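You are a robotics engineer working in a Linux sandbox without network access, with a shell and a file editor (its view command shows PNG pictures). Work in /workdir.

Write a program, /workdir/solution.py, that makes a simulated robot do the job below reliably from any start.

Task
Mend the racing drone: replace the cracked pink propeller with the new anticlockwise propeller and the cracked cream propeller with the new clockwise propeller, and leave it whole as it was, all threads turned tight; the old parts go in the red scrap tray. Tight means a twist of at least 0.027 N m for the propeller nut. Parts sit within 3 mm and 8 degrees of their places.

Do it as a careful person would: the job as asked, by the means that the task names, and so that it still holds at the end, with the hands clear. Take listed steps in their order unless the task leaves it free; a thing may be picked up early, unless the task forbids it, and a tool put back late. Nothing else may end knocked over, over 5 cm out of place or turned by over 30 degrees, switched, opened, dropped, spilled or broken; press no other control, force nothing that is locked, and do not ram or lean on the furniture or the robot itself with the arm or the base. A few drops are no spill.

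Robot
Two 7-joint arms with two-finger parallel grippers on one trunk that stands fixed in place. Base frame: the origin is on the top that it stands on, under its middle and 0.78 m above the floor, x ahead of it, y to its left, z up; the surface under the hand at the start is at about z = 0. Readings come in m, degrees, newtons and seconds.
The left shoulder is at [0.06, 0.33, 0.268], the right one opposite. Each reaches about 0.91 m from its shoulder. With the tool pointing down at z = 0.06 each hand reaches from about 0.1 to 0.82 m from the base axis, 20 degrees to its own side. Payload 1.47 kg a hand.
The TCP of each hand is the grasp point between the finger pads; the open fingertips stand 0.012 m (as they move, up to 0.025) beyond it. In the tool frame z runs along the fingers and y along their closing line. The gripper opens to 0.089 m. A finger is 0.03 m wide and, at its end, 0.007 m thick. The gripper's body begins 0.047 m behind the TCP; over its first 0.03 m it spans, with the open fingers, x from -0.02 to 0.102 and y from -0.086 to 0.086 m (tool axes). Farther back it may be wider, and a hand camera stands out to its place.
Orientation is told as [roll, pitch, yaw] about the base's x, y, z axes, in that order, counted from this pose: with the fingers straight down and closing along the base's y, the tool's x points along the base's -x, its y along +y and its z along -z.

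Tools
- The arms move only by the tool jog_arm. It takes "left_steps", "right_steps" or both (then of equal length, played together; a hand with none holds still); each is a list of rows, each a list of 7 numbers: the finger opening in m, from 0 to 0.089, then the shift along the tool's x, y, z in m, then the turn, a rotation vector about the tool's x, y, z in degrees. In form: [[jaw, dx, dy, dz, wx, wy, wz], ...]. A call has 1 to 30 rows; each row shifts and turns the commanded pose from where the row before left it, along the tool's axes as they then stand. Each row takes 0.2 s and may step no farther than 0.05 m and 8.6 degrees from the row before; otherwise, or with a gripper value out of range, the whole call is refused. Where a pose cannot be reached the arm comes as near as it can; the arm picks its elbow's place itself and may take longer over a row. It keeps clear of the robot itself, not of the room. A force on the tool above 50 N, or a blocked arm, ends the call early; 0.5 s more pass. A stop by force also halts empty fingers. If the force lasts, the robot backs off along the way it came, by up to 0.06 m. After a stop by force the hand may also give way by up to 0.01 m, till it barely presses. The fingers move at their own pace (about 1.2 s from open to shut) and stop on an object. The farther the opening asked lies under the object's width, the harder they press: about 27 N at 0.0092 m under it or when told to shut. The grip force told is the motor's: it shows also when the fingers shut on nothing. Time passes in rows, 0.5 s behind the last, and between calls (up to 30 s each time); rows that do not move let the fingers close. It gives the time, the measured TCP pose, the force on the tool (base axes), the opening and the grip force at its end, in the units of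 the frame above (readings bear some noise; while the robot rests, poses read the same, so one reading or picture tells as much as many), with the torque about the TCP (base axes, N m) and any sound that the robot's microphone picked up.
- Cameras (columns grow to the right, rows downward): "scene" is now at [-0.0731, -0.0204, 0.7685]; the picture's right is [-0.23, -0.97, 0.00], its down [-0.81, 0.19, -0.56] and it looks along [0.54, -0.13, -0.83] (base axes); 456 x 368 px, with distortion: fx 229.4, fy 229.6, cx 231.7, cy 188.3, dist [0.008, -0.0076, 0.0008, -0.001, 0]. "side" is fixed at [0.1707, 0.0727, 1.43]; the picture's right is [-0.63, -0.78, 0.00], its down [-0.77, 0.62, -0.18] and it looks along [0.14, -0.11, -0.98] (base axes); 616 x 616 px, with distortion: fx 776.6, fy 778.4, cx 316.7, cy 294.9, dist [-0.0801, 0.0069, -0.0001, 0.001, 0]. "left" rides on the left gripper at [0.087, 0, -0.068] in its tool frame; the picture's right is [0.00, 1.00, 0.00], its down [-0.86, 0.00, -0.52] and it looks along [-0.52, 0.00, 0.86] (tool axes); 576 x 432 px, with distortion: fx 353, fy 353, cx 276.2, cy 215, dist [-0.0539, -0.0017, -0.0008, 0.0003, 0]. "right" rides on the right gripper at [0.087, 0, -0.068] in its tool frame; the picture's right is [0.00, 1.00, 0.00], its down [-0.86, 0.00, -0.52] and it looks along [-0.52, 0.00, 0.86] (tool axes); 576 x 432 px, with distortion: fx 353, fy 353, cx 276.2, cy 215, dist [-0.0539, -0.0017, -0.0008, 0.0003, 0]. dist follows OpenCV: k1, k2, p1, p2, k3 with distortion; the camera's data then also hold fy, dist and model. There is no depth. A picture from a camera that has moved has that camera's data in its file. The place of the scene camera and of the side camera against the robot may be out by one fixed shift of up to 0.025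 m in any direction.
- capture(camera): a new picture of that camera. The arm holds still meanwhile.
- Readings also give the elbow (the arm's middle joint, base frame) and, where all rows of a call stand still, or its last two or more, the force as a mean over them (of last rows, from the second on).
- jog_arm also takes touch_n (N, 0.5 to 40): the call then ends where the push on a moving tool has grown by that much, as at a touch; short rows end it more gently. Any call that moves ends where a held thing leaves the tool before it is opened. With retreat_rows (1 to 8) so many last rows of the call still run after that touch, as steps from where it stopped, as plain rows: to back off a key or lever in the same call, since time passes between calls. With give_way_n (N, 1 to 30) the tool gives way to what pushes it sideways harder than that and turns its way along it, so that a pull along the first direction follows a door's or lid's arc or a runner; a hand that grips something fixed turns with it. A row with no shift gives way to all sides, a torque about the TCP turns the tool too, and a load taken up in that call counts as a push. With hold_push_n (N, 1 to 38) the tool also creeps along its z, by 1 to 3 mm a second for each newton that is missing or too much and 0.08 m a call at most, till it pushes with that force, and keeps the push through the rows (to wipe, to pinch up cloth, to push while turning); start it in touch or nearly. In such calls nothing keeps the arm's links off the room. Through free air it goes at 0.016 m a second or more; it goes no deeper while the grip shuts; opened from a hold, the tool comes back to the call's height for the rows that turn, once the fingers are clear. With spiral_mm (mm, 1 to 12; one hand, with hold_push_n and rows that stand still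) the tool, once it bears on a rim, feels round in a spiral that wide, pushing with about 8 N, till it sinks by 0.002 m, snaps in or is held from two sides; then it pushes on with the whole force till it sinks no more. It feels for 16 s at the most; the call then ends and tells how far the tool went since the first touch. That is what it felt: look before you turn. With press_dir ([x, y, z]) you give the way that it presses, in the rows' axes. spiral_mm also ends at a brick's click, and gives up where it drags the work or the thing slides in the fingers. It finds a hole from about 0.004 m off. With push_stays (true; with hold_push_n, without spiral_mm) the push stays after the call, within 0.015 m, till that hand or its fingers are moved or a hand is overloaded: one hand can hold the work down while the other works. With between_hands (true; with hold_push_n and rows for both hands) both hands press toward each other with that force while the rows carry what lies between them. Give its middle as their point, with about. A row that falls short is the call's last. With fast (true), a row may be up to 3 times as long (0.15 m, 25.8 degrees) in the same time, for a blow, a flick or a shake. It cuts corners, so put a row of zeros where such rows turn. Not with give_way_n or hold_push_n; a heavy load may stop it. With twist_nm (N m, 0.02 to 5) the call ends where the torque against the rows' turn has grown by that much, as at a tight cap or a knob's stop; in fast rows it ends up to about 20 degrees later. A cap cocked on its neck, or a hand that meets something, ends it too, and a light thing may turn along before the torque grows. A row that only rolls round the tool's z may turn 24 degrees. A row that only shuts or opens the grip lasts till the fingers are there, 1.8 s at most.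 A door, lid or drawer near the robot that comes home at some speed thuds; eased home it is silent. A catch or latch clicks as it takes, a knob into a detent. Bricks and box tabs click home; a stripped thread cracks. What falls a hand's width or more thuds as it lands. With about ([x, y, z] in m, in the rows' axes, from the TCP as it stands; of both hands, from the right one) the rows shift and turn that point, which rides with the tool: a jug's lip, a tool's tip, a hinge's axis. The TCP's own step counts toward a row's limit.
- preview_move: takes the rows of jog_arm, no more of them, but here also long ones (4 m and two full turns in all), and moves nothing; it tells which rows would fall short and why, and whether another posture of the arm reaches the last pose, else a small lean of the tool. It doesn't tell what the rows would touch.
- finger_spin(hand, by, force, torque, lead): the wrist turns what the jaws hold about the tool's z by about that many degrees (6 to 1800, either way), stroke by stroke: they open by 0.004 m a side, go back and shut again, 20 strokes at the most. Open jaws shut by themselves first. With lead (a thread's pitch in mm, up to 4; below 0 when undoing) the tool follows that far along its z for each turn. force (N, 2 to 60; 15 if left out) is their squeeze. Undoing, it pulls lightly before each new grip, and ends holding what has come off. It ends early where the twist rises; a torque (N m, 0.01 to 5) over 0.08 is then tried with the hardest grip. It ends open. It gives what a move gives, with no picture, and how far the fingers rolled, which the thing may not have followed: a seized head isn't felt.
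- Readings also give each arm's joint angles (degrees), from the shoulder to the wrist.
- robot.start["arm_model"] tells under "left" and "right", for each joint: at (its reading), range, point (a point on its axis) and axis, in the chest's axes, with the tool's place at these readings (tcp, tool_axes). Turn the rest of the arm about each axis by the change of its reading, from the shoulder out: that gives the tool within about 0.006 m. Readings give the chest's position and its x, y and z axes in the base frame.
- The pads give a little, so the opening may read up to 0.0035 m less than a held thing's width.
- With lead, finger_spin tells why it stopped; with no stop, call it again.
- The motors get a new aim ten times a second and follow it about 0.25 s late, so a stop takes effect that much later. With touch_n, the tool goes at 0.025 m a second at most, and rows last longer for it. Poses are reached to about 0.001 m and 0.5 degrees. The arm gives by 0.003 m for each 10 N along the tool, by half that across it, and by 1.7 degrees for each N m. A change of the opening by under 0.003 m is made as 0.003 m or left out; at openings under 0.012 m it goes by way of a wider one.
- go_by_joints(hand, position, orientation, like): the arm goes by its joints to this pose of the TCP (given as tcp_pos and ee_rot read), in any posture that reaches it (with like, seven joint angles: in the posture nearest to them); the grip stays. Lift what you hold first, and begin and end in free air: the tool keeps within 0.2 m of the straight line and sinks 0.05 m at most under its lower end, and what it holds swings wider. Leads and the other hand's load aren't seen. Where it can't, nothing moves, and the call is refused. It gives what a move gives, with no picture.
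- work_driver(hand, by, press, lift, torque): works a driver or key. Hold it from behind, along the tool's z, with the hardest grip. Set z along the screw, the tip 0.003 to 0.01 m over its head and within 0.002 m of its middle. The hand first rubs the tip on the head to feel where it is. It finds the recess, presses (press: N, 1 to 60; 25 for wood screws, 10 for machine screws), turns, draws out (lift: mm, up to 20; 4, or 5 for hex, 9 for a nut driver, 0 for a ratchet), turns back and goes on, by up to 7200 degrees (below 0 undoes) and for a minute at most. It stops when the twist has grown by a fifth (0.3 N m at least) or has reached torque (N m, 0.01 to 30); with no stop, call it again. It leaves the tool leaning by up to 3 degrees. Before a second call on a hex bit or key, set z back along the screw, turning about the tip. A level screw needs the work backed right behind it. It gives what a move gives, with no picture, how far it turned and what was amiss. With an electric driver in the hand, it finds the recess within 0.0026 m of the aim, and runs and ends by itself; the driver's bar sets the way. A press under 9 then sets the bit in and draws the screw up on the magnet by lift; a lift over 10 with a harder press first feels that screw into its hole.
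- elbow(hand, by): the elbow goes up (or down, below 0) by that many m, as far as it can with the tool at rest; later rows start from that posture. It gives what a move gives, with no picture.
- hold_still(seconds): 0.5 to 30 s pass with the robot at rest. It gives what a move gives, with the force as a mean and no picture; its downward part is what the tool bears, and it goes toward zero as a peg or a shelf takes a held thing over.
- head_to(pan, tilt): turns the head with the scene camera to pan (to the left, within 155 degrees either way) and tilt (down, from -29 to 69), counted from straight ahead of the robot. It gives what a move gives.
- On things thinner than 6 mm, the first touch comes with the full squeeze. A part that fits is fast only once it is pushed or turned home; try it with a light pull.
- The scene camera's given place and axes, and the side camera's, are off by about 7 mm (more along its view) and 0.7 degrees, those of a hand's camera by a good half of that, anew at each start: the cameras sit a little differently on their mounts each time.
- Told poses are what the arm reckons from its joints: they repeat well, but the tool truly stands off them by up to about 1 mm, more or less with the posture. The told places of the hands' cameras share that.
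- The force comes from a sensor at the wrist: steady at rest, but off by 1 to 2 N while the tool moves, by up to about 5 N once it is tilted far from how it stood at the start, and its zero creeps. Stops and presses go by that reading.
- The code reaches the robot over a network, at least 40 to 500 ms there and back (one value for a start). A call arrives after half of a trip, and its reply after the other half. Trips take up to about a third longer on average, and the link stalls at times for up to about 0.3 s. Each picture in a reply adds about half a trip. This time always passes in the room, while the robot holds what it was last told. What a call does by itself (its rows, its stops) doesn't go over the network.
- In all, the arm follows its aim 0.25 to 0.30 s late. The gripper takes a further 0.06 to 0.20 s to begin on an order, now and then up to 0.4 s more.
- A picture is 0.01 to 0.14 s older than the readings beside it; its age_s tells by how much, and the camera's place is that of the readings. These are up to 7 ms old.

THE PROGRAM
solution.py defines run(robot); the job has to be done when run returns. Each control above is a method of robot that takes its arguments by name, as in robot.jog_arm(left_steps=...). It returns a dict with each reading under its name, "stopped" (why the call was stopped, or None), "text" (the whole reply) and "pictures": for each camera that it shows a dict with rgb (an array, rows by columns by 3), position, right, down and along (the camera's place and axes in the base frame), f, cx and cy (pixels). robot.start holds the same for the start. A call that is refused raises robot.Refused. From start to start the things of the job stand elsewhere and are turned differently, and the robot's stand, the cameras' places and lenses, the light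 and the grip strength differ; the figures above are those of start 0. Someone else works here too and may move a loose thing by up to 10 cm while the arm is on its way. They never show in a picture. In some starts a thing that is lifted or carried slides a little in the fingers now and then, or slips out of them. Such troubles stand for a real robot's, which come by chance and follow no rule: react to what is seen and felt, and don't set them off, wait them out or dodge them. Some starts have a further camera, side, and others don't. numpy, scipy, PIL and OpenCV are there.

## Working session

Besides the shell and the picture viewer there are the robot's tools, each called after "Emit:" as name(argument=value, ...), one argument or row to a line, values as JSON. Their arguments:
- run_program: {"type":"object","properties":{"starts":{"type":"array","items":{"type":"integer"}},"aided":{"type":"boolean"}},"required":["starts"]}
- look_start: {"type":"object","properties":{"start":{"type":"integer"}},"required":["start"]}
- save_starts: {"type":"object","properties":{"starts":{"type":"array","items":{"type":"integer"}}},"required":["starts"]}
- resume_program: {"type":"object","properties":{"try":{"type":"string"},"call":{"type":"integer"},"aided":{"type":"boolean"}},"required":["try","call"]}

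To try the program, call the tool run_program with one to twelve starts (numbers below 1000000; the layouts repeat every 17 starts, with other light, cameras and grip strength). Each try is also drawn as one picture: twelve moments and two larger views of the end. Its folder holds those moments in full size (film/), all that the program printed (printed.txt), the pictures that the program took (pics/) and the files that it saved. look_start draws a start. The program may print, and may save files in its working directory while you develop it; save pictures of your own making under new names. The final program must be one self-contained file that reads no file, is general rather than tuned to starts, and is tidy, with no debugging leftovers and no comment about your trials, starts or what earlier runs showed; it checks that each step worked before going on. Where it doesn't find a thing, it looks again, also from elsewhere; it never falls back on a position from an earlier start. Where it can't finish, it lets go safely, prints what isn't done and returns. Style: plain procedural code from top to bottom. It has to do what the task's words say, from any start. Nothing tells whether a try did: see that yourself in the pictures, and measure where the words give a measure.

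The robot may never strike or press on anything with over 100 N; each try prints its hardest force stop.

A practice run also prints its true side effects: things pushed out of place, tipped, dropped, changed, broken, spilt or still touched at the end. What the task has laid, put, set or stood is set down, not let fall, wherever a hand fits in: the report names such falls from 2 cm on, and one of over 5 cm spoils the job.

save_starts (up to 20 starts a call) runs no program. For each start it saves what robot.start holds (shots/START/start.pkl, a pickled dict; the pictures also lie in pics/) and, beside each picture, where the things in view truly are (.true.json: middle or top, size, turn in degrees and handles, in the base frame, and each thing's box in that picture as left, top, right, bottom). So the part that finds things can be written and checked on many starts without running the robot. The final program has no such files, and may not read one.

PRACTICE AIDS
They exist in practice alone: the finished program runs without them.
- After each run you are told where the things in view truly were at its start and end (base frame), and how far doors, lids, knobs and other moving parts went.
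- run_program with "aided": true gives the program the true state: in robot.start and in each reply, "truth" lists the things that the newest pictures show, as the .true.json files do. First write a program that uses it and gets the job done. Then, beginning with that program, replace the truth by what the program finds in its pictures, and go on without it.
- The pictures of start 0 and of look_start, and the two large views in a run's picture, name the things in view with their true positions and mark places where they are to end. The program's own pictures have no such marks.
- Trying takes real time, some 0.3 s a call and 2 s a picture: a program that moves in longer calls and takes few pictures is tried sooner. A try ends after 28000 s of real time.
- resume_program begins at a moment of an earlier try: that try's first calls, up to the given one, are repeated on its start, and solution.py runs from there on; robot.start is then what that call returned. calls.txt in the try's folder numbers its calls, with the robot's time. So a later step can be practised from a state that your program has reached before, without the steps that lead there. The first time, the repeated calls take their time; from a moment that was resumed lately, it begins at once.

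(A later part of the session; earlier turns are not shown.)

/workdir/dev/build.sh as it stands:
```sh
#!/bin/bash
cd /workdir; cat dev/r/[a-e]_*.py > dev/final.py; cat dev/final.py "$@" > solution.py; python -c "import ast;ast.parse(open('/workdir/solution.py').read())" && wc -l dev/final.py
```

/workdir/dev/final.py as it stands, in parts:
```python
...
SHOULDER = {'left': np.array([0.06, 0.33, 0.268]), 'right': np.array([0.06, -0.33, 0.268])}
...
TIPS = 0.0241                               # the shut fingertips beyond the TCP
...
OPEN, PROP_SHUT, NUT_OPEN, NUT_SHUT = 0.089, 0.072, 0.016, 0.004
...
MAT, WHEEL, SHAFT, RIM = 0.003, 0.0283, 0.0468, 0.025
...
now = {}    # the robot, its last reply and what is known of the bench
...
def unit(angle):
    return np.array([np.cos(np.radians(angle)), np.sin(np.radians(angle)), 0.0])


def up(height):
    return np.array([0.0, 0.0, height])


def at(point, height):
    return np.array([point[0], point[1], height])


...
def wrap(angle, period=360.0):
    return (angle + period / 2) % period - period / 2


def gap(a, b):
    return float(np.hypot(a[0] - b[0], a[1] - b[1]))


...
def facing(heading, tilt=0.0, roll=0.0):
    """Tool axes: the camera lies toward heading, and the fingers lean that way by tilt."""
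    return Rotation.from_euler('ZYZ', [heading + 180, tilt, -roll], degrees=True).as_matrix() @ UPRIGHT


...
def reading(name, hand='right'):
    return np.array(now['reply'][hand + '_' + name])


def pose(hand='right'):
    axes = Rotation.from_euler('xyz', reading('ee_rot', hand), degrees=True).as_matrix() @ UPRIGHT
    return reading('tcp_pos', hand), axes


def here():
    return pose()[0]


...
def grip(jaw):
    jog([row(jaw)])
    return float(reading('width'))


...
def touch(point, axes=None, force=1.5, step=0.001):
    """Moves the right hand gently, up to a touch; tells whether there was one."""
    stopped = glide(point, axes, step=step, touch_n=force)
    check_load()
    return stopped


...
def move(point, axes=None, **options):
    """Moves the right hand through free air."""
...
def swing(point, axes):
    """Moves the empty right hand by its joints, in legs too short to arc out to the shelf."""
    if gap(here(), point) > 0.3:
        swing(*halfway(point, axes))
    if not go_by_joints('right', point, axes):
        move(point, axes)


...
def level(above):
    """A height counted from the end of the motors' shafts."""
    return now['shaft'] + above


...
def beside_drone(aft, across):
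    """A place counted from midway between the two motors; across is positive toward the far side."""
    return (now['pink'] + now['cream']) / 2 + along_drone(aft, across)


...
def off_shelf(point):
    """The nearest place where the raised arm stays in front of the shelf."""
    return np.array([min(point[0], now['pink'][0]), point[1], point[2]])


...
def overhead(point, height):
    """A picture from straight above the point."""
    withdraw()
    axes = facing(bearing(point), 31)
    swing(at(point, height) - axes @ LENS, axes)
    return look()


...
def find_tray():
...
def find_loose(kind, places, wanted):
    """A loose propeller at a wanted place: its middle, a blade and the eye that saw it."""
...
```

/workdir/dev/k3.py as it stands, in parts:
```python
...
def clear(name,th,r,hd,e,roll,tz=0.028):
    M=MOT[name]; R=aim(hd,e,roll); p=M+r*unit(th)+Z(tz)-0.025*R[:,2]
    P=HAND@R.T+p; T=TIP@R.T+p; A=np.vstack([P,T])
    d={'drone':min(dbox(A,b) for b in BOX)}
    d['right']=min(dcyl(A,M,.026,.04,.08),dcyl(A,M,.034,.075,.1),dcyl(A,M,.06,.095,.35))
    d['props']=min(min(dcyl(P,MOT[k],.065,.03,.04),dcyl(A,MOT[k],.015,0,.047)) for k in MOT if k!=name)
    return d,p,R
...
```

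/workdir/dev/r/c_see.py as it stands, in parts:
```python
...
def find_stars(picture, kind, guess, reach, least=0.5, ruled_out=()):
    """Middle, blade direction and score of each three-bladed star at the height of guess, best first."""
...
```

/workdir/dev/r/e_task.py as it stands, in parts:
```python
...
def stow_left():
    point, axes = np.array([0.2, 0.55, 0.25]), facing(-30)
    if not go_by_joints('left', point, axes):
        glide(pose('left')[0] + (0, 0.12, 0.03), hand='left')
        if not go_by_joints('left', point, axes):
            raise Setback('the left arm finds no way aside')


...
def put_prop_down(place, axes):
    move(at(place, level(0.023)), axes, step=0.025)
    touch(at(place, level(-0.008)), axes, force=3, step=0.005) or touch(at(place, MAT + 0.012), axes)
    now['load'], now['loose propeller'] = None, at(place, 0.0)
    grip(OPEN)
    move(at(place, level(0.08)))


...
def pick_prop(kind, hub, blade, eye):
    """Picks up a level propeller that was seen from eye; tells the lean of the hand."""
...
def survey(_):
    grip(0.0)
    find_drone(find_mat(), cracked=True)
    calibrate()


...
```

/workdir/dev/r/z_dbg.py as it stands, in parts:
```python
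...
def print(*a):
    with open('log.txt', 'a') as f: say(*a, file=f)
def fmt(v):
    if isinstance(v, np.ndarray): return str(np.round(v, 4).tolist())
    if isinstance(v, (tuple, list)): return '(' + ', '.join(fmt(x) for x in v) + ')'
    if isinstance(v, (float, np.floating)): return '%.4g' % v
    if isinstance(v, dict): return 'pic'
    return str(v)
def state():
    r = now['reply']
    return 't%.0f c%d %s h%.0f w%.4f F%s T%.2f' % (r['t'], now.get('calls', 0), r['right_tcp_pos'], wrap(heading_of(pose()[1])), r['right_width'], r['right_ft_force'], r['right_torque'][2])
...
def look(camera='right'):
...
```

```bash
cd /workdir && cat dev/r/z_dbg.py dev/t6.py dev/t4.py dev/p3.py dev/h.py dev/sub.py dev/mk.py dev/sum.sh dev/lg.sh
```

```text
import pickle, sys, traceback
say = print
def print(*a):
    with open('log.txt', 'a') as f: say(*a, file=f)
def fmt(v):
    if isinstance(v, np.ndarray): return str(np.round(v, 4).tolist())
    if isinstance(v, (tuple, list)): return '(' + ', '.join(fmt(x) for x in v) + ')'
    if isinstance(v, (float, np.floating)): return '%.4g' % v
    if isinstance(v, dict): return 'pic'
    return str(v)
def state():
    r = now['reply']
    return 't%.0f c%d %s h%.0f w%.4f F%s T%.2f' % (r['t'], now.get('calls', 0), r['right_tcp_pos'], wrap(heading_of(pose()[1])), r['right_width'], r['right_ft_force'], r['right_torque'][2])
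_order = order
def order(control, **arguments):
    s = _order(control, **arguments); r = now['reply']
    now['calls'] = now.get('calls', 0) + 1
    heard = [l for l in r['text'].split('\n') if 'heard' in l]
    if s and 'changed by' not in s or heard:
        print('    !!', state(), control, (s or '')[:90], heard)
    return s
def look(camera='right'):
    r = now['robot'].capture(camera=camera); now['calls'] = now.get('calls', 0) + 1
    pic = dict(r['pictures'][camera]); pic['truth'] = r.get('truth'); now['truth'] = r.get('truth') or []
    now['shots'] = now.get('shots', 0) + 1
    f = sys._getframe(1)
    while f.f_code.co_name in ('overhead', 'wrapped', '<listcomp>'): f = f.f_back
    pic['mount'] = now['mount']; pic['reading'] = {k: v for k, v in now['reply'].items() if k not in ('pictures', 'truth', 'arm_model')}
    pic['now'] = {k: v for k, v in now.items() if k not in ('robot', 'reply', 'truth')}
    pickle.dump(pic, open('%03d_%s.pkl' % (now['shots'], f.f_code.co_name), 'wb'))
    return placed(pic, now['mount'] if camera == 'right' else np.zeros(6))
def near(point, words, rad=0.03):
    return ['%s %s y%s t%s' % (t['name'][:14], t['centre'], t.get('yaw'), t.get('tilt')) for t in now.get('truth', []) if 'centre' in t and any(w in t['name'] for w in words) and gap(t['centre'], point) < rad]
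def traced(name, extra=None, enter=False):
    fn = globals()[name]
    def wrapped(*a, **k):
        if enter: print('==', name, fmt(a), state())
        r = fn(*a, **k)
        if not enter: print('  ', name, fmt(r) if r is not None else '', extra(a, r) if extra else state())
        return r
    globals()[name] = wrapped
for _n in ('survey', 'remove_nut', 'scrap_prop', 'fit_prop', 'fit_nut', 'let_go'): traced(_n, enter=True)
for _n in ('touch', 'feel_round', 'feel_top', 'turn_rotor', 'take_prop', 'pinch_prop', 'lay_prop_flat', 'crossing', 'see_dropped', 'pick_nut', 'park_nut', 'block'): traced(_n)
traced('calibrate', lambda a, r: fmt(now['mount']))
traced('find_drone', lambda a, r: fmt((now['pink'], now['cream'], now['aft'])))
traced('find_tray', lambda a, r: fmt(now['tray']))
traced('find_loose', lambda a, r: near(r[0], ['propeller']))
traced('find_hub', lambda a, r: 'guess %s %s' % (fmt(a[1]), near(r[0], ['wise', 'cracked'], 0.02)))
traced('find_nut', lambda a, r: '#%d %s' % (now['shots'], near(r[0], ['propeller nut'], 0.03)))
traced('see_motor', lambda a, r: '#%d %s %s' % (now['shots'], fmt(now[a[0]][:2]), near(now[a[0]], ['motor', 'prop'], 0.02)))
_run = run
def run(robot):
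    try:
        if 'SETUP' in globals(): SETUP(robot)
        if 'TEST' in globals(): return TEST(robot)
        _run(robot)
        overhead(beside_drone(-0.03, -0.06), 0.4)
        print('END', state()); print('\n'.join(near(parking(), ['prop'], 0.4)))
    except Exception as e:
        print(traceback.format_exc()); say('FAILED', repr(e))
def go_on(robot, steps, attempt=0):
    try:
        for step, kind in steps:
            for now['attempt'] in range(attempt, 9):
                try:
                    step(kind); break
                except (Setback, robot.Refused) as setback:
                    print('While %s: %s.' % (kind, setback)); let_go()
            else:
                print('FAILED STEP'); break
            now['loose propeller'], now['lies fair'], now['misses'], attempt = None, True, 0, 0
        overhead(beside_drone(-0.03, -0.06), 0.4)
        print('END', state()); print('\n'.join(near(parking(), ['prop'], 0.4)))
    except Exception as e:
        print(traceback.format_exc())
CHANCE={'remove_nut':0.25,'scrap_prop':0.3,'fit_prop':0.4,'fit_nut':0.25}
LENGTH={'remove_nut':0.11,'scrap_prop':0.42,'fit_prop':0.8,'fit_nut':0.13}
def SETUP(robot):
    global glide
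    rng=np.random.default_rng(int(abs(np.array(robot.start['right_tcp_pos'])).sum()*1e4)+SEED)
    plan={'left':None,'step':None}
    for name in CHANCE:
        def make(name,fn):
            def stepped(kind):
                if now['attempt']==0:
                    plan['left']=rng.uniform(0.01,LENGTH[name]) if rng.random()<CHANCE[name] else None
                return fn(kind)
            return stepped
        globals()[name]=make(name,globals()[name])
    _glide=glide
    def glide(point, axes=None, hand='right', step=0.04, jaw=None, **options):
        if hand=='right' and now['load'] and plan['left'] is not None:
            origin,start=aim(); d=np.linalg.norm(point-origin)
            if d>plan['left'] and step>0.0015:
                u=plan['left']/d; plan['left']=None
                turn=Rotation.from_matrix(start.T@(start if axes is None else axes)).as_rotvec()
                _glide(origin+u*(point-origin),start@Rotation.from_rotvec(u*turn).as_matrix(),hand,step,jaw,**options)
                j=now['right jaw']; print('DROP',now['load'],state()); grip(min(OPEN,j+0.02)); grip(j)
                return True
            plan['left']=max(plan['left']-d,0.0005)
        return _glide(point,axes,hand,step,jaw,**options)
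SEED=0
def TEST(robot):
    now.clear()
    now.update({'robot': robot, 'reply': robot.start, 'mount': np.zeros(6), 'shaft': SHAFT, 'load': None, 'snapped': False, 'way back': []})
    for hand in SHOULDER:
        now[hand + ' aim'], now[hand + ' jaw'] = pose(hand), min(OPEN, float(reading('width', hand)))
    rng=np.random.default_rng(int(abs(reading('tcp_pos')).sum()*1e4))
    stow_left(); now['attempt']=0; survey(None); find_tray()
    def st(kind):
        w='anticlockwise' if kind=='pink' else 'clockwise'
        return ['%s y%s t%s'%(t['centre'],t.get('yaw'),t.get('tilt')) for t in now['truth'] if t['name'].startswith(w) and 'centre' in t and abs(t['centre'][2]-0.035)+abs(t.get('tilt',0))>0.0005]+near(now['pink'],['drone'],0.3)
    for kind in (('pink','cream') if rng.random()<0.5 else ('cream','pink')):
      now['TESTOUT']=[now[kind]]
      now['loose propeller'], now['lies fair'] = None, True
      for cycle in range(3):
        for now['attempt'] in range(cycle>0,5):
          try:
            places = [beside_drone(*place) for place in ((0.07, 0.43), (0.0, 0.52), (0.04, 0.30), (-0.08, 0.40))]
            if now['loose propeller'] is not None:
                places = round_about(now['loose propeller']) + places
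            found = find_loose(kind, places, lambda hub: gap(hub, now['tray']) > TRAY_SIDE / 2)
            if not now['lies fair']:
                print('  FOUND',st(kind))
                pinch_prop(kind, found[0]); look(); print('  PINCHED',st(kind))
                lay_prop_flat()
                found = find_loose(kind, round_about(here()), lambda hub: gap(hub, now['loose propeller']) < 0.12)
                print('  LAID',st(kind))
            tilt=pick_prop(kind,*found); look(); print('  PICKED',st(kind))
            break
          except (Setback, robot.Refused) as e:
            print('While',e); let_go()
        else:
            print('GAVE UP'); break
        point, axes = prop_grip(at(now[kind], level(0.014)), now['aft'] + ROOM[kind]['blade'], 0)
        side = beside_drone(-0.01, -0.08)
        if cycle==2:
            move(at(now['tray'],level(0.08)),facing(0)); put_prop_down(now['tray'],facing(0)); break
        stand=beside_drone(0.08,0.42)
        u=rng.random()
        where=at(off_shelf(stand+u*(side-stand)),level(0.08)) if cycle==0 or rng.random()<0.4 else None
        if where is None:
            move(at(side,level(0.08)),axes); move(at(side,point[2]),axes,step=0.005,touch_n=4); where=at(side+u*(point+along_drone(0,-0.025)-side),point[2])
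            move(where,axes,step=0.005,touch_n=4)
        else: move(where,facing(rng.uniform(-30,120)),step=0.025)
        print('DROP',kind,cycle,fmt(where-beside_drone(0,0)))
        grip(OPEN); now['load'],now['loose propeller']=None,at(here(),0)
        let_go()
    overhead(beside_drone(-0.03, -0.06), 0.4)
exec(open('/workdir/dev/h.py').read())
import os
def painted_out(picture, kind, place):
    """The picture without the propeller that sits at this place."""
    rgb = picture['rgb'].copy()
    for hub, blade, _ in find_stars(picture, kind, at(place, SEAT), 0.025, 0.4)[:1]:
        for angle in np.add(BLADES[kind], blade + 122.5 - np.mean(BLADES[kind])):
            corners = [hub + r * unit(angle) + s * unit(angle + 90)
                       for r, s in ((-0.006, 0.007), (0.025, 0.01), (0.068, 0.006), (0.068, -0.006), (0.025, -0.01), (-0.006, -0.007))]
            cv2.fillConvexPoly(rgb, np.int32(pixels(picture, corners)), (40, 40, 40))
    return dict(picture, rgb=rgb)

def fit_star(pictures, kind, guess):
    """Hub, blades (as vectors) and score of a propeller that lies anyhow, near the first line of sight to guess."""
    layers = [dict(picture, rgb=blur(np.dstack(tint(blur(picture['rgb'].astype(np.float32), 0.7), kind)), 1.5))
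              for picture in pictures]

    def spokes(poses):
        spin = poses[:, 5:] + np.radians(BLADES[kind])
        lean = Rotation.from_rotvec(poses[:, 3:] * (1, 1, 0)).as_matrix()
        return np.dstack([np.cos(spin), np.sin(spin), 0 * spin]) @ lean.transpose(0, 2, 1)

    def scores(poses):
        blades, total = spokes(poses)[:, :, None], 0
        points = poses[:, None, None, :3] + np.linspace(0.012, 0.06, 6)[:, None] * blades
        for layer in layers:
            aside = np.cross(blades, layer['eye'] - guess)
            aside *= 0.01 / np.linalg.norm(aside, axis=-1, keepdims=True)
            on, left, right = (colours(layer, (points + k * aside).reshape(len(poses), -1, 3)) for k in (0, 1, -1))
            ridge = (on - np.maximum(left, right))[..., :-1].max(-1)
            total = total + np.tanh(np.clip(ridge, 0, None) * on[..., -1]).mean(1)
        lowest = poses[:, 2] + 0.062 * blades[:, :, 0, 2].min(1)
        return total / len(layers) + 20 * np.minimum(lowest + 0.002, 0)

    chance, sight = np.random.default_rng(0), pictures[0]['eye'] - guess
    spread = np.array([0.012, 0.012, 0.012, 0.45, 0.45, 2.0])
    poses = np.c_[guess + chance.uniform(-0.02, 0.04, (20000, 1)) * sight / sight[2], np.zeros((20000, 3))]
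    poses += spread * chance.normal(size=poses.shape)
    spread[5] = 0.3
    for count in (400, 200, 100, 50, 30, 20, 10, 10):
        best = poses[np.argsort(-scores(poses))[:count]]
        spread *= 0.7
        poses = np.vstack([best, np.tile(best, (15, 1)) + 0.7*spread * chance.normal(size=(15 * count, 6))])
    return best[0, :3], spokes(best)[0], float(scores(best)[0])

def cases():
    for run in sorted(glob.glob('/workdir/runs/04[567]_*')):
        fs=sorted(glob.glob(run+'/*.pkl')); last=None
        for i,f in enumerate(fs[:-2]):
            if 'find_loose' in f and all('see_dropped' in g or 'pinch_prop' in g for g in fs[i+1:i+3]):
                ps=[load(g) for g in fs[i:i+3]]; n=ps[0]['now']
                if 'TESTOUT' in n: kinds=['pink' if np.allclose(n['TESTOUT'][0],n['pink'],atol=0.02) else 'cream']
                else: kinds=['pink','cream']
                for kind in kinds:
                    w='anticlockwise' if kind=='pink' else 'clockwise'
                    ts=[t for t in ps[1]['truth'] or [] if (t['name'].startswith(w) or t['name'].startswith('cracked '+kind)) and 'centre' in t and (abs(t['centre'][2]-0.036)>0.005 and abs(t['centre'][2]-0.024)>0.0005 or t.get('tilt',0)>4) and gap(t['centre'],ps[1]['eye'])<0.14 and gap(t['centre'],n['tray'])>0.05]
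                    if ts and (last is None or gap(ts[0]['centre'],last)>0.012):
                        last=ts[0]['centre']; yield ps,kind,ts[0]
if __name__=='__main__':
    ims=[]
    for ps,kind,t in cases():
        if min(t.get('tilt',0),180-t.get('tilt',0))<14 and len(sys.argv)<2: continue
        n=ps[0]['now']; t0=time.time(); c=np.array(t['centre'])
        ps=[painted_out(p,kind,n[kind]+0.178*unit(n['aft']+90)) for p in ps]
        if 'TESTOUT' in n: ps=[painted_out(p,kind,n[kind]) for p in ps]
        s=[x for x in find_stars(ps[0],kind,at(ps[0]['eye'],PEG),0.22,0.2) if gap(x[0],n['tray'])>0.08]
        k=int(np.argmin([gap(x[0],c) for x in s]))
        hub,bl,sc=fit_star(ps,kind,s[k][0])
        tilt=np.degrees(np.arccos(abs(np.cross(bl[0],bl[1])[2])/np.linalg.norm(np.cross(bl[0],bl[1]))))
        print(ps[0]['name'][:16],kind[0],'stars',[round(x[2],2) for x in s][:4],k,'fit %.2f d%.0f dz%.0f tilt %.0f/%s  %.1fs'%(sc,1000*gap(hub,c),1000*(hub[2]-c[2]),tilt,t.get('tilt'),time.time()-t0))
        p=ps[1]; im=cv2.resize(p['rgb'][...,::-1],None,fx=1.5,fy=1.5)
        for b in bl: cv2.line(im,*[tuple(np.int32(1.5*pixels(p,hub+r*b))) for r in (0,0.064)],(0,255,0),1)
        u,v=np.int32(1.5*pixels(p,c)); im=cv2.copyMakeBorder(im,130,130,130,130,0)[max(v,0):v+260,max(u,0):u+260].copy(); cv2.putText(im,ps[0]['name'][4:16],(2,12),0,0.4,(0,255,255)); ims.append(im)
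    sheet(ims[:30],6)
import glob, pickle, sys, time
src=''.join(open(f).read() for f in sorted(glob.glob('/workdir/dev/r/[a-e]_*.py')))
exec(src)
np.set_printoptions(linewidth=250,suppress=True,precision=4)
def load(f):
    p=pickle.load(open(f,'rb')); q=placed(p,p['mount'] if 'find_mat' not in f else np.zeros(6)); q['name']=f.split('runs/')[-1][:-4]; return q
def pics(pat):
    for f in sorted(glob.glob('/workdir/runs/'+pat+'.pkl')): yield load(f)
def truth(p,word): return [t for t in p.get('truth') or [] if word in t['name']]
def show(p,g,label=None):
    im=colours(p,g).astype(np.uint8).transpose(1,0,2)[::-1,:,::-1].copy()
    cv2.putText(im,label or p['name'][-22:],(2,10),0,0.35,(0,255,255),1)
    return im
def sheet(ims,cols=4,out='/workdir/view/m.png',s=1):
    h=max(i.shape[0] for i in ims); w=max(i.shape[1] for i in ims); rows=-(-len(ims)//cols)
    M=np.zeros((rows*h,cols*w,3),np.uint8)
    for k,i in enumerate(ims): M[k//cols*h:k//cols*h+i.shape[0],k%cols*w:k%cols*w+i.shape[1]]=i
    cv2.imwrite(out,cv2.resize(M,None,fx=s,fy=s,interpolation=cv2.INTER_AREA if s<1 else cv2.INTER_CUBIC))
def raw(p):
    im=p['rgb'][...,::-1].copy(); cv2.putText(im,p['name'][-28:],(2,14),0,0.5,(0,255,255),1); return im
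D='/workdir/dev/r/d_find.py'; E='/workdir/dev/r/e_task.py'; A='/workdir/dev/r/a_head.py'; B='/workdir/dev/r/b_motion.py'; C='/workdir/dev/r/c_see.py'; Z='/workdir/dev/r/z_dbg.py'
def sub(f,a,b):
    s=open(f).read(); assert s.count(a)==1,(a,s.count(a)); open(f,'w').write(s.replace(a,b))
"""mk.py RUN SHOT testfile : builds solution.py resumed at the picture SHOT of RUN; prints the call number"""
import sys,glob,pickle,subprocess,numpy as np
run,shot,test=sys.argv[1:4]
f=glob.glob('/workdir/runs/%s/%03d_*.pkl'%(run,int(shot)))[0]
n=pickle.load(open(f,'rb'))['now']
np.set_printoptions(precision=8)
s='\n\narray=np.array\nNOW='+repr(n)+'''
def resume(robot):
    now.update(NOW); now['robot']=robot; now['reply']=robot.start if 'right_tcp_pos' in robot.start else None
    if now['reply'] is None: now['reply']=robot.hold_still(seconds=0.5)
'''+open(test).read()
open('/tmp/test_part.py','w').write(s)
subprocess.run(['dev/build.sh','dev/r/z_dbg.py','/tmp/test_part.py'])
print(f,'call',n['calls'])
#!/bin/bash
for d in runs/$1_*; do echo "== ${d#runs/}"; grep -h "^DROP\|^While\|^Stopped\|^Both\|Error" $d/log.txt | sed -e 's/^While \([a-z]*\) \(off \)*the \(new \|cracked \)*\([a-z]*\) \([a-z]*\)/\1 \4 \5/' -e 's/ w0\.[0-9]* F.*//' -e 's/Not done.*//' -e 's/propeller/prop/g' -e 's/the //g' | uniq -c | sed 's/^ *1 /  /;s/^ *\([0-9]\)/  \1x/' | cut -c1-110; done
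#!/bin/bash
# run, pattern, nth, lines
n=$(grep -n "$2" runs/$1/log.txt | sed -n "$3p" | cut -d: -f1); tail -n +$n runs/$1/log.txt | grep -v "see_motor True\|^== \|crossing" | head -$4 | sed -e 's/ t[0-9]* c/ c/' -e 's/ T-*0.0[0-9]//' -e 's/, \[[^]]*\]) \[/) [/' | cut -c1-${5:-140}
```

```bash
cd /workdir && ls runs | sed 's/_.*//' | sort | uniq -c | tr '\n' ' '; echo; for d in runs/0[0-4]*; do if [ -f $d/log.txt ] && ! grep -q "^DROP" $d/log.txt; then n=$(grep -c "left the tool\|slipped" $d/log.txt); if [ $n -gt 0 ]; then echo "== $d"; grep -h "left the tool\|slipped" $d/log.txt | cut -c1-200 | head -4; fi; fi; done
```

```text
      1 002       1 003       1 004       1 005       1 006       1 007       1 008       1 009       1 010       1 011       1 012       1 013       1 014       1 015       1 016       1 017       1 018       1 019       1 020       1 021       1 022       1 023       3 024       1 025       1 026       1 027       1 028       1 029       1 030       1 031       1 032       1 033       1 034       4 035      10 036       1 037       4 038       2 039      12 040       1 041       1 042       1 043       1 044       1 045      10 046      12 047 
== runs/036_start129
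  !! t215.5 jog_arm [0.4025, -0.2909, 0.1279] 0.0703 stopped in row 20 (right hand): the held thing left the tool; the commanded pose is now the measured one []
carried t216 [0.4025, -0.2909, 0.1279] h122 F [-0.6, 0.2, -0.4] T 0.0 w 0.0703 L [0.3, 0.0, 0.1] [18.8, -14.9, -13.2, 149.8, -2.3, 45.8, -113.9] stopped in row 20 (right hand): the held thing left the
== runs/039_start123
    !! t917 c324 [0.3839, -0.3606, 0.0292] h-59 w0.0703 F[-0.1, 0.9, 0.7] T0.01 jog_arm stopped in row 5 (right hand): the held thing left the tool; the commanded pose is now the []
While scrapping the cracked cream propeller: the propeller slipped out of the fingers.
    !! t950 c344 [0.3793, -0.3617, 0.0301] h-58 w0.0720 F[0.2, 1.2, 0.7] T0.00 jog_arm stopped in row 5 (right hand): the held thing left the tool; the commanded pose is now the []
While scrapping the cracked cream propeller: the propeller slipped out of the fingers.
== runs/040_start9
    !! t238 c91 [0.2979, -0.5548, 0.0706] h-0 w0.0698 F[0.2, 0.5, 0.0] T0.00 jog_arm stopped in row 16 (right hand): the held thing left the tool; the commanded pose is now th []
While scrapping the cracked pink propeller: the propeller slipped out of the fingers.
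== runs/047_start127
    !! t643 c266 [0.3567, -0.2472, 0.0384] h-49 w0.0043 F[-0.6, 0.0, -0.5] T0.00 jog_arm stopped in row 4 (right hand): the held thing left the tool; the commanded pose is now the []
While taking off the cream nut: the nut slipped out of the fingers.
```

```bash
cd /workdir && dev/sum.sh 040; ls runs/040_*/ | head -30; grep -h -i "slip\|slid" runs/*/calls.txt runs/*/printed.txt 2>/dev/null | cut -c1-200 | sort | uniq -c | sort -rn | head
```

```text
== 040_start113
  Both props are replaced and their nuts are tight.
== 040_start122
  Both props are replaced and their nuts are tight.
== 040_start123
  tightening pink nut: fingers do not get down to loose nut.
  Both props are replaced and their nuts are tight.
== 040_start125
  Both props are replaced and their nuts are tight.
== 040_start127
  Both props are replaced and their nuts are tight.
== 040_start129
  Both props are replaced and their nuts are tight.
== 040_start131
  Both props are replaced and their nuts are tight.
== 040_start132
  Both props are replaced and their nuts are tight.
== 040_start134
  Both props are replaced and their nuts are tight.
== 040_start14
  Both props are replaced and their nuts are tight.
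== 040_start16
  5x taking cream nut: left hand does not get between blades.
  Stopped: five attempts have failed. 
== 040_start9
  scrapping pink prop: prop slipped out of fingers.
  4x scrapping pink prop: fingers do not get hold of prop.
  Stopped: five attempts have failed. 
runs/040_start113/:
001_find_mat.pkl
002_find_drone.pkl
003_find_drone.pkl
004_calibrate.pkl
005_calibrate.pkl
006_calibrate.pkl
007_calibrate.pkl
008_calibrate.pkl
009_calibrate.pkl
010_calibrate.pkl
011_calibrate.pkl
012_visit.pkl
013_visit.pkl
014_visit.pkl
015_find_tray.pkl
016_visit.pkl
017_pull_prop.pkl
018_scrap_prop.pkl
019_scrap_prop.pkl
020_visit.pkl
021_find_loose.pkl
022_pick_prop.pkl
023_thread_prop.pkl
024_visit.pkl
025_visit.pkl
026_visit.pkl
027_visit.pkl
028_visit.pkl
029_visit.pkl
      1 FAILED Setback('the propeller slipped out of the fingers')
```

```bash
cd /workdir && for d in runs/046_*; do echo "== $d"; grep -h "FOUND\|PINCHED\|LAID\|pinch_prop\|GAVE" $d/log.txt | sed -e "s/'drone[^']*'//; s/'racing[^']*'//; s/ F\[.*//" | cut -c1-120 | head -12; done | head -90
```

```text
== runs/046_start119
  FOUND ['[0.457, 0.071, 0.006] y-67.0 t11']
  FOUND ['[0.452, 0.073, 0.005] y-93.0 t7']
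  FOUND ['[0.452, 0.073, 0.005] y-93.0 t7']
  FOUND ['[0.452, 0.073, 0.005] y-93.0 t7']
GAVE UP
  FOUND ['[0.447, 0.105, 0.007] y-97.0 t11']
  FOUND ['[0.455, 0.112, 0.004] y-85.0 t10']
  FOUND ['[0.434, 0.133, 0.004] y-66.0 t11']
   pinch_prop  t229 c136 [0.4706, 0.124, 0.1262] h4 w0.0020
  PINCHED ['[0.428, 0.123, 0.103] y-26.0 t69']
  LAID ['[0.473, -0.37, 0.008] y-135.0 t3']
  FOUND ['[0.361, -0.278, 0.012] y-176.0 t32']
== runs/046_start120
  FOUND ['[0.445, -0.097, 0.016] y-43.0 t22', ]
  FOUND ['[0.445, -0.096, 0.017] y-41.0 t25', '[0.333, -0.146, 0.037] y-90.0 t1', ]
  FOUND ['[0.447, -0.098, 0.008] y-43.0 t3', '[0.332, -0.145, 0.037] y-90.0 t1', ]
  FOUND ['[0.447, -0.098, 0.007] y-44.0 t0', '[0.332, -0.145, 0.038] y-90.0 t1', ]
GAVE UP
  FOUND ['[0.464, -0.147, 0.04] y-101.0 t1', '[0.404, -0.323, 0.011] y-119.0 t28', ]
   pinch_prop  t237 c135 [0.4215, -0.3639, 0.1265] h-52 w0.0023
  PINCHED ['[0.464, -0.146, 0.04] y-102.0 t1', '[0.399, -0.329, 0.115] y-82.0 t71', ]
  LAID ['[0.464, -0.146, 0.04] y-102.0 t1', '[0.478, -0.472, 0.008] y-133.0 t3']
  FOUND ['[0.464, -0.146, 0.04] y-102.0 t1', '[0.449, 0.025, 0.004] y-111.0 t0']
  FOUND ['[0.464, -0.146, 0.04] y-102.0 t1', '[0.458, 0.027, 0.004] y-87.0 t0']
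  FOUND ['[0.464, -0.146, 0.04] y-102.0 t1', '[0.443, 0.043, 0.004] y-66.0 t0']
== runs/046_start121
== runs/046_start122
  FOUND ['[0.374, -0.034, 0.007] y-55.0 t0']
  FOUND ['[0.374, -0.034, 0.007] y-55.0 t0']
  FOUND ['[0.374, -0.034, 0.007] y-55.0 t0']
  FOUND ['[0.374, -0.034, 0.007] y-55.0 t0']
GAVE UP
  FOUND ['[0.371, -0.152, 0.018] y-119.0 t15', ]
  FOUND ['[0.37, -0.152, 0.018] y-120.0 t15', ]
  FOUND ['[0.369, -0.154, 0.018] y-121.0 t15', ]
  FOUND ['[0.369, -0.154, 0.018] y-122.0 t15', ]
GAVE UP
== runs/046_start123
GAVE UP
  FOUND ['[0.388, 0.124, 0.015] y-105.0 t21']
  FOUND ['[0.388, 0.124, 0.015] y-105.0 t21']
  FOUND ['[0.386, 0.114, 0.016] y-118.0 t23']
  FOUND ['[0.376, 0.11, 0.013] y-114.0 t18']
GAVE UP
== runs/046_start124
  FOUND ['[0.471, 0.197, 0.005] y-125.0 t4']
  FOUND ['[0.471, 0.197, 0.005] y-125.0 t4']
  FOUND ['[0.471, 0.197, 0.005] y-125.0 t4']
  FOUND ['[0.471, 0.197, 0.005] y-125.0 t4']
GAVE UP
  FOUND ['[0.474, 0.155, 0.007] y-64.0 t8']
  FOUND ['[0.464, 0.159, 0.007] y-87.0 t7']
  FOUND ['[0.464, 0.159, 0.007] y-87.0 t7']
  FOUND ['[0.464, 0.159, 0.007] y-87.0 t7']
GAVE UP
== runs/046_start126
  FOUND ['[0.422, -0.06, 0.014] y-95.0 t18', ]
  FOUND ['[0.421, -0.061, 0.013] y-96.0 t15', ]
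  FOUND ['[0.422, -0.059, 0.008] y-90.0 t5', ]
  FOUND ['[0.422, -0.059, 0.008] y-90.0 t5', ]
GAVE UP
  FOUND ['[0.388, -0.337, 0.011] y-177.0 t15']
   pinch_prop  t273 c144 [0.3956, -0.3702, 0.1261] h-82 w0.0024
  PINCHED ['[0.378, -0.343, 0.013] y170.0 t17', ]
  FOUND ['[0.378, -0.343, 0.013] y170.0 t17']
  FOUND ['[0.372, -0.349, 0.012] y160.0 t16']
  FOUND ['[0.371, -0.352, 0.012] y157.0 t15']
   pinch_prop  t372 c194 [0.3675, -0.3853, 0.1269] h-102 w0.0028
== runs/046_start127
  FOUND ['[0.331, -0.255, 0.01] y-120.0 t27']
   pinch_prop  t104 c68 [0.287, -0.275, 0.1277] h-139 w0.0132
  PINCHED ['[0.33, -0.254, 0.107] y-119.0 t27', ]
  LAID ['[0.431, -0.315, 0.008] y-65.0 t0']
  FOUND ['[0.428, -0.304, 0.008] y-62.0 t1']
  FOUND ['[0.429, -0.307, 0.008] y-64.0 t0']
  FOUND ['[0.427, -0.31, 0.008] y-75.0 t1']
GAVE UP
  FOUND ['[0.329, -0.216, 0.022] y-73.0 t32']
  FOUND ['[0.312, -0.208, 0.022] y-57.0 t32']
  FOUND ['[0.31, -0.207, 0.021] y-56.0 t30']
  FOUND ['[0.303, -0.23, 0.018] y-83.0 t25']
== runs/046_start132
  FOUND ['[0.384, -0.278, 0.016] y-132.0 t49', ]
  FOUND ['[0.384, -0.278, 0.016] y-131.0 t48', ]
  FOUND ['[0.384, -0.278, 0.016] y-130.0 t46', ]
  FOUND ['[0.384, -0.278, 0.016] y-131.0 t47', ]
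GAVE UP
  FOUND ['[0.376, -0.32, 0.01] y90.0 t172']
   pinch_prop  t224 c135 [0.3548, -0.3548, 0.1266] h-107 w0.0020
```

```bash
cd /workdir && cat > dev/t7.py <<'EOF'
def init(robot):
    now.clear()
    now.update({'robot': robot, 'reply': robot.start, 'mount': np.zeros(6), 'shaft': SHAFT, 'load': None, 'snapped': False, 'way back': []})
    for hand in SHOULDER:
        now[hand + ' aim'], now[hand + ' jaw'] = pose(hand), min(OPEN, float(reading('width', hand)))
    stow_left(); now['attempt']=0; survey(None); find_tray()
    now['loose propeller'], now['lies fair'], now['misses'] = None, True, 0
def st(kind):
    w='anticlockwise' if kind=='pink' else 'clockwise'
    return ['%s y%s t%s'%(t['centre'],t.get('yaw'),t.get('tilt')) for t in now['truth'] if t['name'].startswith(w) and 'centre' in t and gap(t['centre'],now['LAY'])<0.13]
def closeup(kind):
    grip(OPEN)
    p=overhead(now['LAY'],0.26)
    s=find_stars(p,kind,at(now['LAY'],0.004),0.07,0.3)
    hub,blade,_=s[0]
    p=overhead(hub,0.20)
    hub,blade,sc=find_stars(p,kind,hub,0.02,0.3)[0]
    print('  STATE',st(kind),fmt(hub),'%.0f %.2f'%(blade,sc))
    return hub,blade
def TEST(robot):
    init(robot)
    now['LAY']=LAY=beside_drone(0.055,-0.228)
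    kind='pink' if KIND(robot) else 'cream'
    places = [beside_drone(*place) for place in ((0.07, 0.43), (0.0, 0.52), (0.04, 0.30), (-0.08, 0.40))]
    pick_prop(kind,*find_loose(kind, places, lambda hub: True))
    axes=facing(120)
    move(at(off_shelf(LAY),level(0.08)),axes,step=0.025)
    put_prop_down(LAY-axes@now['hub'],axes)
    for radius,rise,lean in ((0.045,0.0,0),(0.03,0.0,0),(0.03,0.001,40),(0.045,0.0,-40),(0.03,0.0,-40),(0.04,0.0,40),(0.03,0.0,0),(0.022,0.0,0)):
      try:
        hub,blade=closeup(kind)
        blade=100+wrap(blade-100,120)
        axes=facing(blade); point=at(hub+radius*unit(blade),TIPS-0.003)
        swing(at(point,level(0.06)),axes)
        move(at(point,0.04),axes,jaw=0.024,step=0.02)
        touch(point,axes,force=2,step=0.002)
        if rise: move(here()+up(rise))
        w=grip(0.0); print('  SHUT',radius,rise,state())
        move(here()+up(0.07),step=0.004); look(); print('  LIFTED',st(kind),state())
        axes=facing(100)@Rotation.from_euler('x',lean,degrees=True).as_matrix()
        spot=LAY+radius*unit(100)-0.022*at(axes[:,2],0)
        move(at(spot,0.11),axes,step=0.01); look(); print('  LEANED',lean,st(kind),state())
        touch(at(spot,0.04),axes,force=2,step=0.003); look(); print('  DOWN',st(kind),state())
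        grip(0.04); move(here()-0.04*axes[:,2],step=0.01); move(at(here(),0.12),facing(100))
      except Setback as e: print('While',e)
    closeup(kind)
def KIND(robot): return robot.start['right_tcp_pos'][0]>0.402 and robot.start['right_tcp_pos'][0]<0.4024
EOF
dev/build.sh dev/r/z_dbg.py dev/t7.py
```

```text
1139 dev/final.py
```

Emit:
run_program(
  starts=[0,119],
  aided=true,
)

```text
start 0: the program ran to its end; ended at 330 s after 189 calls; force stops 0; side effects: none; picture: runs/048_start0/film.png
truly, at the start (base frame, m): clockwise propeller middle [0.461, -0.05, 0.035], turned -90.0 degrees; anticlockwise propeller middle [0.52, 0.27, 0.024], turned -70.0 degrees; anticlockwise propeller middle [0.332, -0.046, 0.035], turned -90.0 degrees; clockwise propeller middle [0.561, 0.146, 0.024], turned -70.0 degrees; propeller nut middle [0.472, -0.056, 0.041], turned -90.0 degrees; propeller nut middle [0.473, -0.234, 0.041], turned -90.0 degrees; propeller nut middle [0.336, -0.058, 0.041], turned -90.0 degrees; propeller nut middle [0.339, -0.237, 0.041], turned -90.0 degrees; cracked pink propeller middle [0.483, -0.238, 0.035], turned -90.0 degrees; cracked cream propeller middle [0.346, -0.228, 0.035], turned -90.0 degrees; red scrap tray top [0.295, -0.505, 0.004], turned -90.0 degrees; soldering iron middle [0.663, -0.542, 0.113], turned -91.0 degrees; red scrap tray middle [0.295, -0.505, 0.013], turned -90.0 degrees; soldering iron cord middle [0.485, -0.627, 0.037]; coiled cable middle [0.688, -0.394, 0.467], turned -4.0 degrees; drinking glass middle [0.605, -0.438, 0.052], turned -90.0 degrees
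truly, at the end (base frame, m): clockwise propeller middle [0.461, -0.05, 0.035], turned -90.0 degrees; anticlockwise propeller middle [0.467, -0.457, 0.004], turned -18.0 degrees; anticlockwise propeller middle [0.332, -0.046, 0.035], turned -90.0 degrees; clockwise propeller middle [0.562, 0.147, 0.024], turned -71.0 degrees; propeller nut middle [0.472, -0.056, 0.041], turned -90.0 degrees; propeller nut middle [0.473, -0.234, 0.041], turned -90.0 degrees; propeller nut middle [0.336, -0.058, 0.041], turned -90.0 degrees; cracked pink propeller middle [0.483, -0.238, 0.035], turned -90.0 degrees; cracked cream propeller middle [0.346, -0.228, 0.035], turned -90.0 degrees; red scrap tray top [0.295, -0.505, 0.004], turned -90.0 degrees; red scrap tray middle [0.295, -0.505, 0.013], turned -90.0 degrees; drinking glass middle [0.606, -0.437, 0.052], turned -93.0 degrees; soldering iron cord middle [0.485, -0.627, 0.037]; tip sponge middle [0.618, -0.55, 0.041], turned -90.0 degrees; temperature dial middle [0.582, -0.594, 0.017], turned to 0.0 degrees (shut 0.0, open 270.0); rear left motor middle [0.473, -0.234, 0.022], turned to -0.0 degrees (shut 0.0, open 360.0)
truly, parts that move: front left motor turns from 0 (shut) to 360 (open) degrees: -0 at the start, -0 to -0 on the way, -0 at the end; rear left motor turns from 0 (shut) to 360 (open) degrees: -0 at the start, -0 to -0 on the way, -0 at the end; battery connector turns from 0 (shut) to 82 (open) degrees: 67.1 at the start, 67.1 to 67.1 on the way, 67.1 at the end; front right motor turns from 0 (shut) to 360 (open) degrees: -0 at the start, -0 to -0 on the way, -0 at the end; rear right motor turns from 0 (shut) to 360 (open) degrees: -0 at the start, -0 to -0 on the way, -0 at the end; third screw box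 lid turns from 0 (shut) to 150 (open) degrees: -0 at the start, -0 to -0 on the way, -0 at the end; temperature dial turns from 0 (shut) to 270 (open) degrees: 0 at the start, 0 to 0 on the way, 0 at the end

start 119: the program ran to its end; ended at 378 s after 194 calls; force stops 0; side effects: none; picture: runs/048_start119/film.png
truly, at the start (base frame, m): clockwise propeller middle [0.461, -0.05, 0.035], turned -90.0 degrees; anticlockwise propeller middle [0.52, 0.27, 0.024], turned -70.0 degrees; anticlockwise propeller middle [0.332, -0.046, 0.035], turned -90.0 degrees; clockwise propeller middle [0.561, 0.146, 0.024], turned -70.0 degrees; propeller nut middle [0.472, -0.056, 0.041], turned -90.0 degrees; propeller nut middle [0.473, -0.234, 0.041], turned -90.0 degrees; cracked pink propeller middle [0.483, -0.238, 0.035], turned -90.0 degrees; cracked cream propeller middle [0.346, -0.228, 0.035], turned -90.0 degrees; red scrap tray top [0.295, -0.505, 0.004], turned -90.0 degrees; battery connector middle [0.415, -0.11, 0.055], turned to 67.1 degrees (shut 0.0, open 82.0); rear right motor middle [0.472, -0.056, 0.022], turned to -0.0 degrees (shut 0.0, open 360.0); first screw box lid middle [0.555, 0.012, 0.01], turned to -0.0 degrees (shut 0.0, open 150.0); second screw box lid middle [0.555, -0.028, 0.01], turned to -0.0 degrees (shut 0.0, open 150.0); third screw box lid middle [0.555, -0.069, 0.01], turned to -0.0 degrees (shut 0.0, open 150.0); front right motor middle [0.336, -0.058, 0.022], turned to -0.0 degrees (shut 0.0, open 360.0); racing drone middle [0.403, -0.147, 0.047], turned -90.0 degrees
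truly, at the end (base frame, m): clockwise propeller middle [0.461, -0.05, 0.035], turned -90.0 degrees; anticlockwise propeller middle [0.52, 0.27, 0.024], turned -70.0 degrees; anticlockwise propeller middle [0.332, -0.046, 0.035], turned -90.0 degrees; clockwise propeller middle [0.485, -0.449, 0.004], turned -74.0 degrees; propeller nut middle [0.472, -0.056, 0.041], turned -90.0 degrees; propeller nut middle [0.473, -0.234, 0.041], turned -90.0 degrees; cracked pink propeller middle [0.483, -0.238, 0.035], turned -90.0 degrees; cracked cream propeller middle [0.346, -0.228, 0.035], turned -90.0 degrees; red scrap tray top [0.295, -0.505, 0.004], turned -90.0 degrees; drinking glass middle [0.607, -0.437, 0.052], turned -94.0 degrees; red scrap tray middle [0.295, -0.505, 0.013], turned -90.0 degrees; soldering iron cord middle [0.485, -0.627, 0.037]; tip sponge middle [0.618, -0.55, 0.041], turned -90.0 degrees; temperature dial middle [0.582, -0.594, 0.017], turned to 0.0 degrees (shut 0.0, open 270.0); rear left motor middle [0.473, -0.234, 0.022], turned to -0.0 degrees (shut 0.0, open 360.0); soldering iron middle [0.663, -0.542, 0.113], turned -91.0 degrees
truly, parts that move: battery connector turns from 0 (shut) to 82 (open) degrees: 67.1 at the start, 67.1 to 67.1 on the way, 67.1 at the end; rear right motor turns from 0 (shut) to 360 (open) degrees: -0 at the start, -0 to -0 on the way, -0 at the end; first screw box lid turns from 0 (shut) to 150 (open) degrees: -0 at the start, -0 to -0 on the way, -0 at the end; second screw box lid turns from 0 (shut) to 150 (open) degrees: -0 at the start, -0 to -0 on the way, -0 at the end; third screw box lid turns from 0 (shut) to 150 (open) degrees: -0 at the start, -0 to -0 on the way, -0 at the end; front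 right motor turns from 0 (shut) to 360 (open) degrees: -0 at the start, -0 to -0 on the way, -0 at the end; front left motor turns from 0 (shut) to 360 (open) degrees: -0 at the start, -0 to -0 on the way, -0 at the end; rear left motor turns from 0 (shut) to 360 (open) degrees: -0 at the start, -0 to -0 on the way, -0 at the end
```

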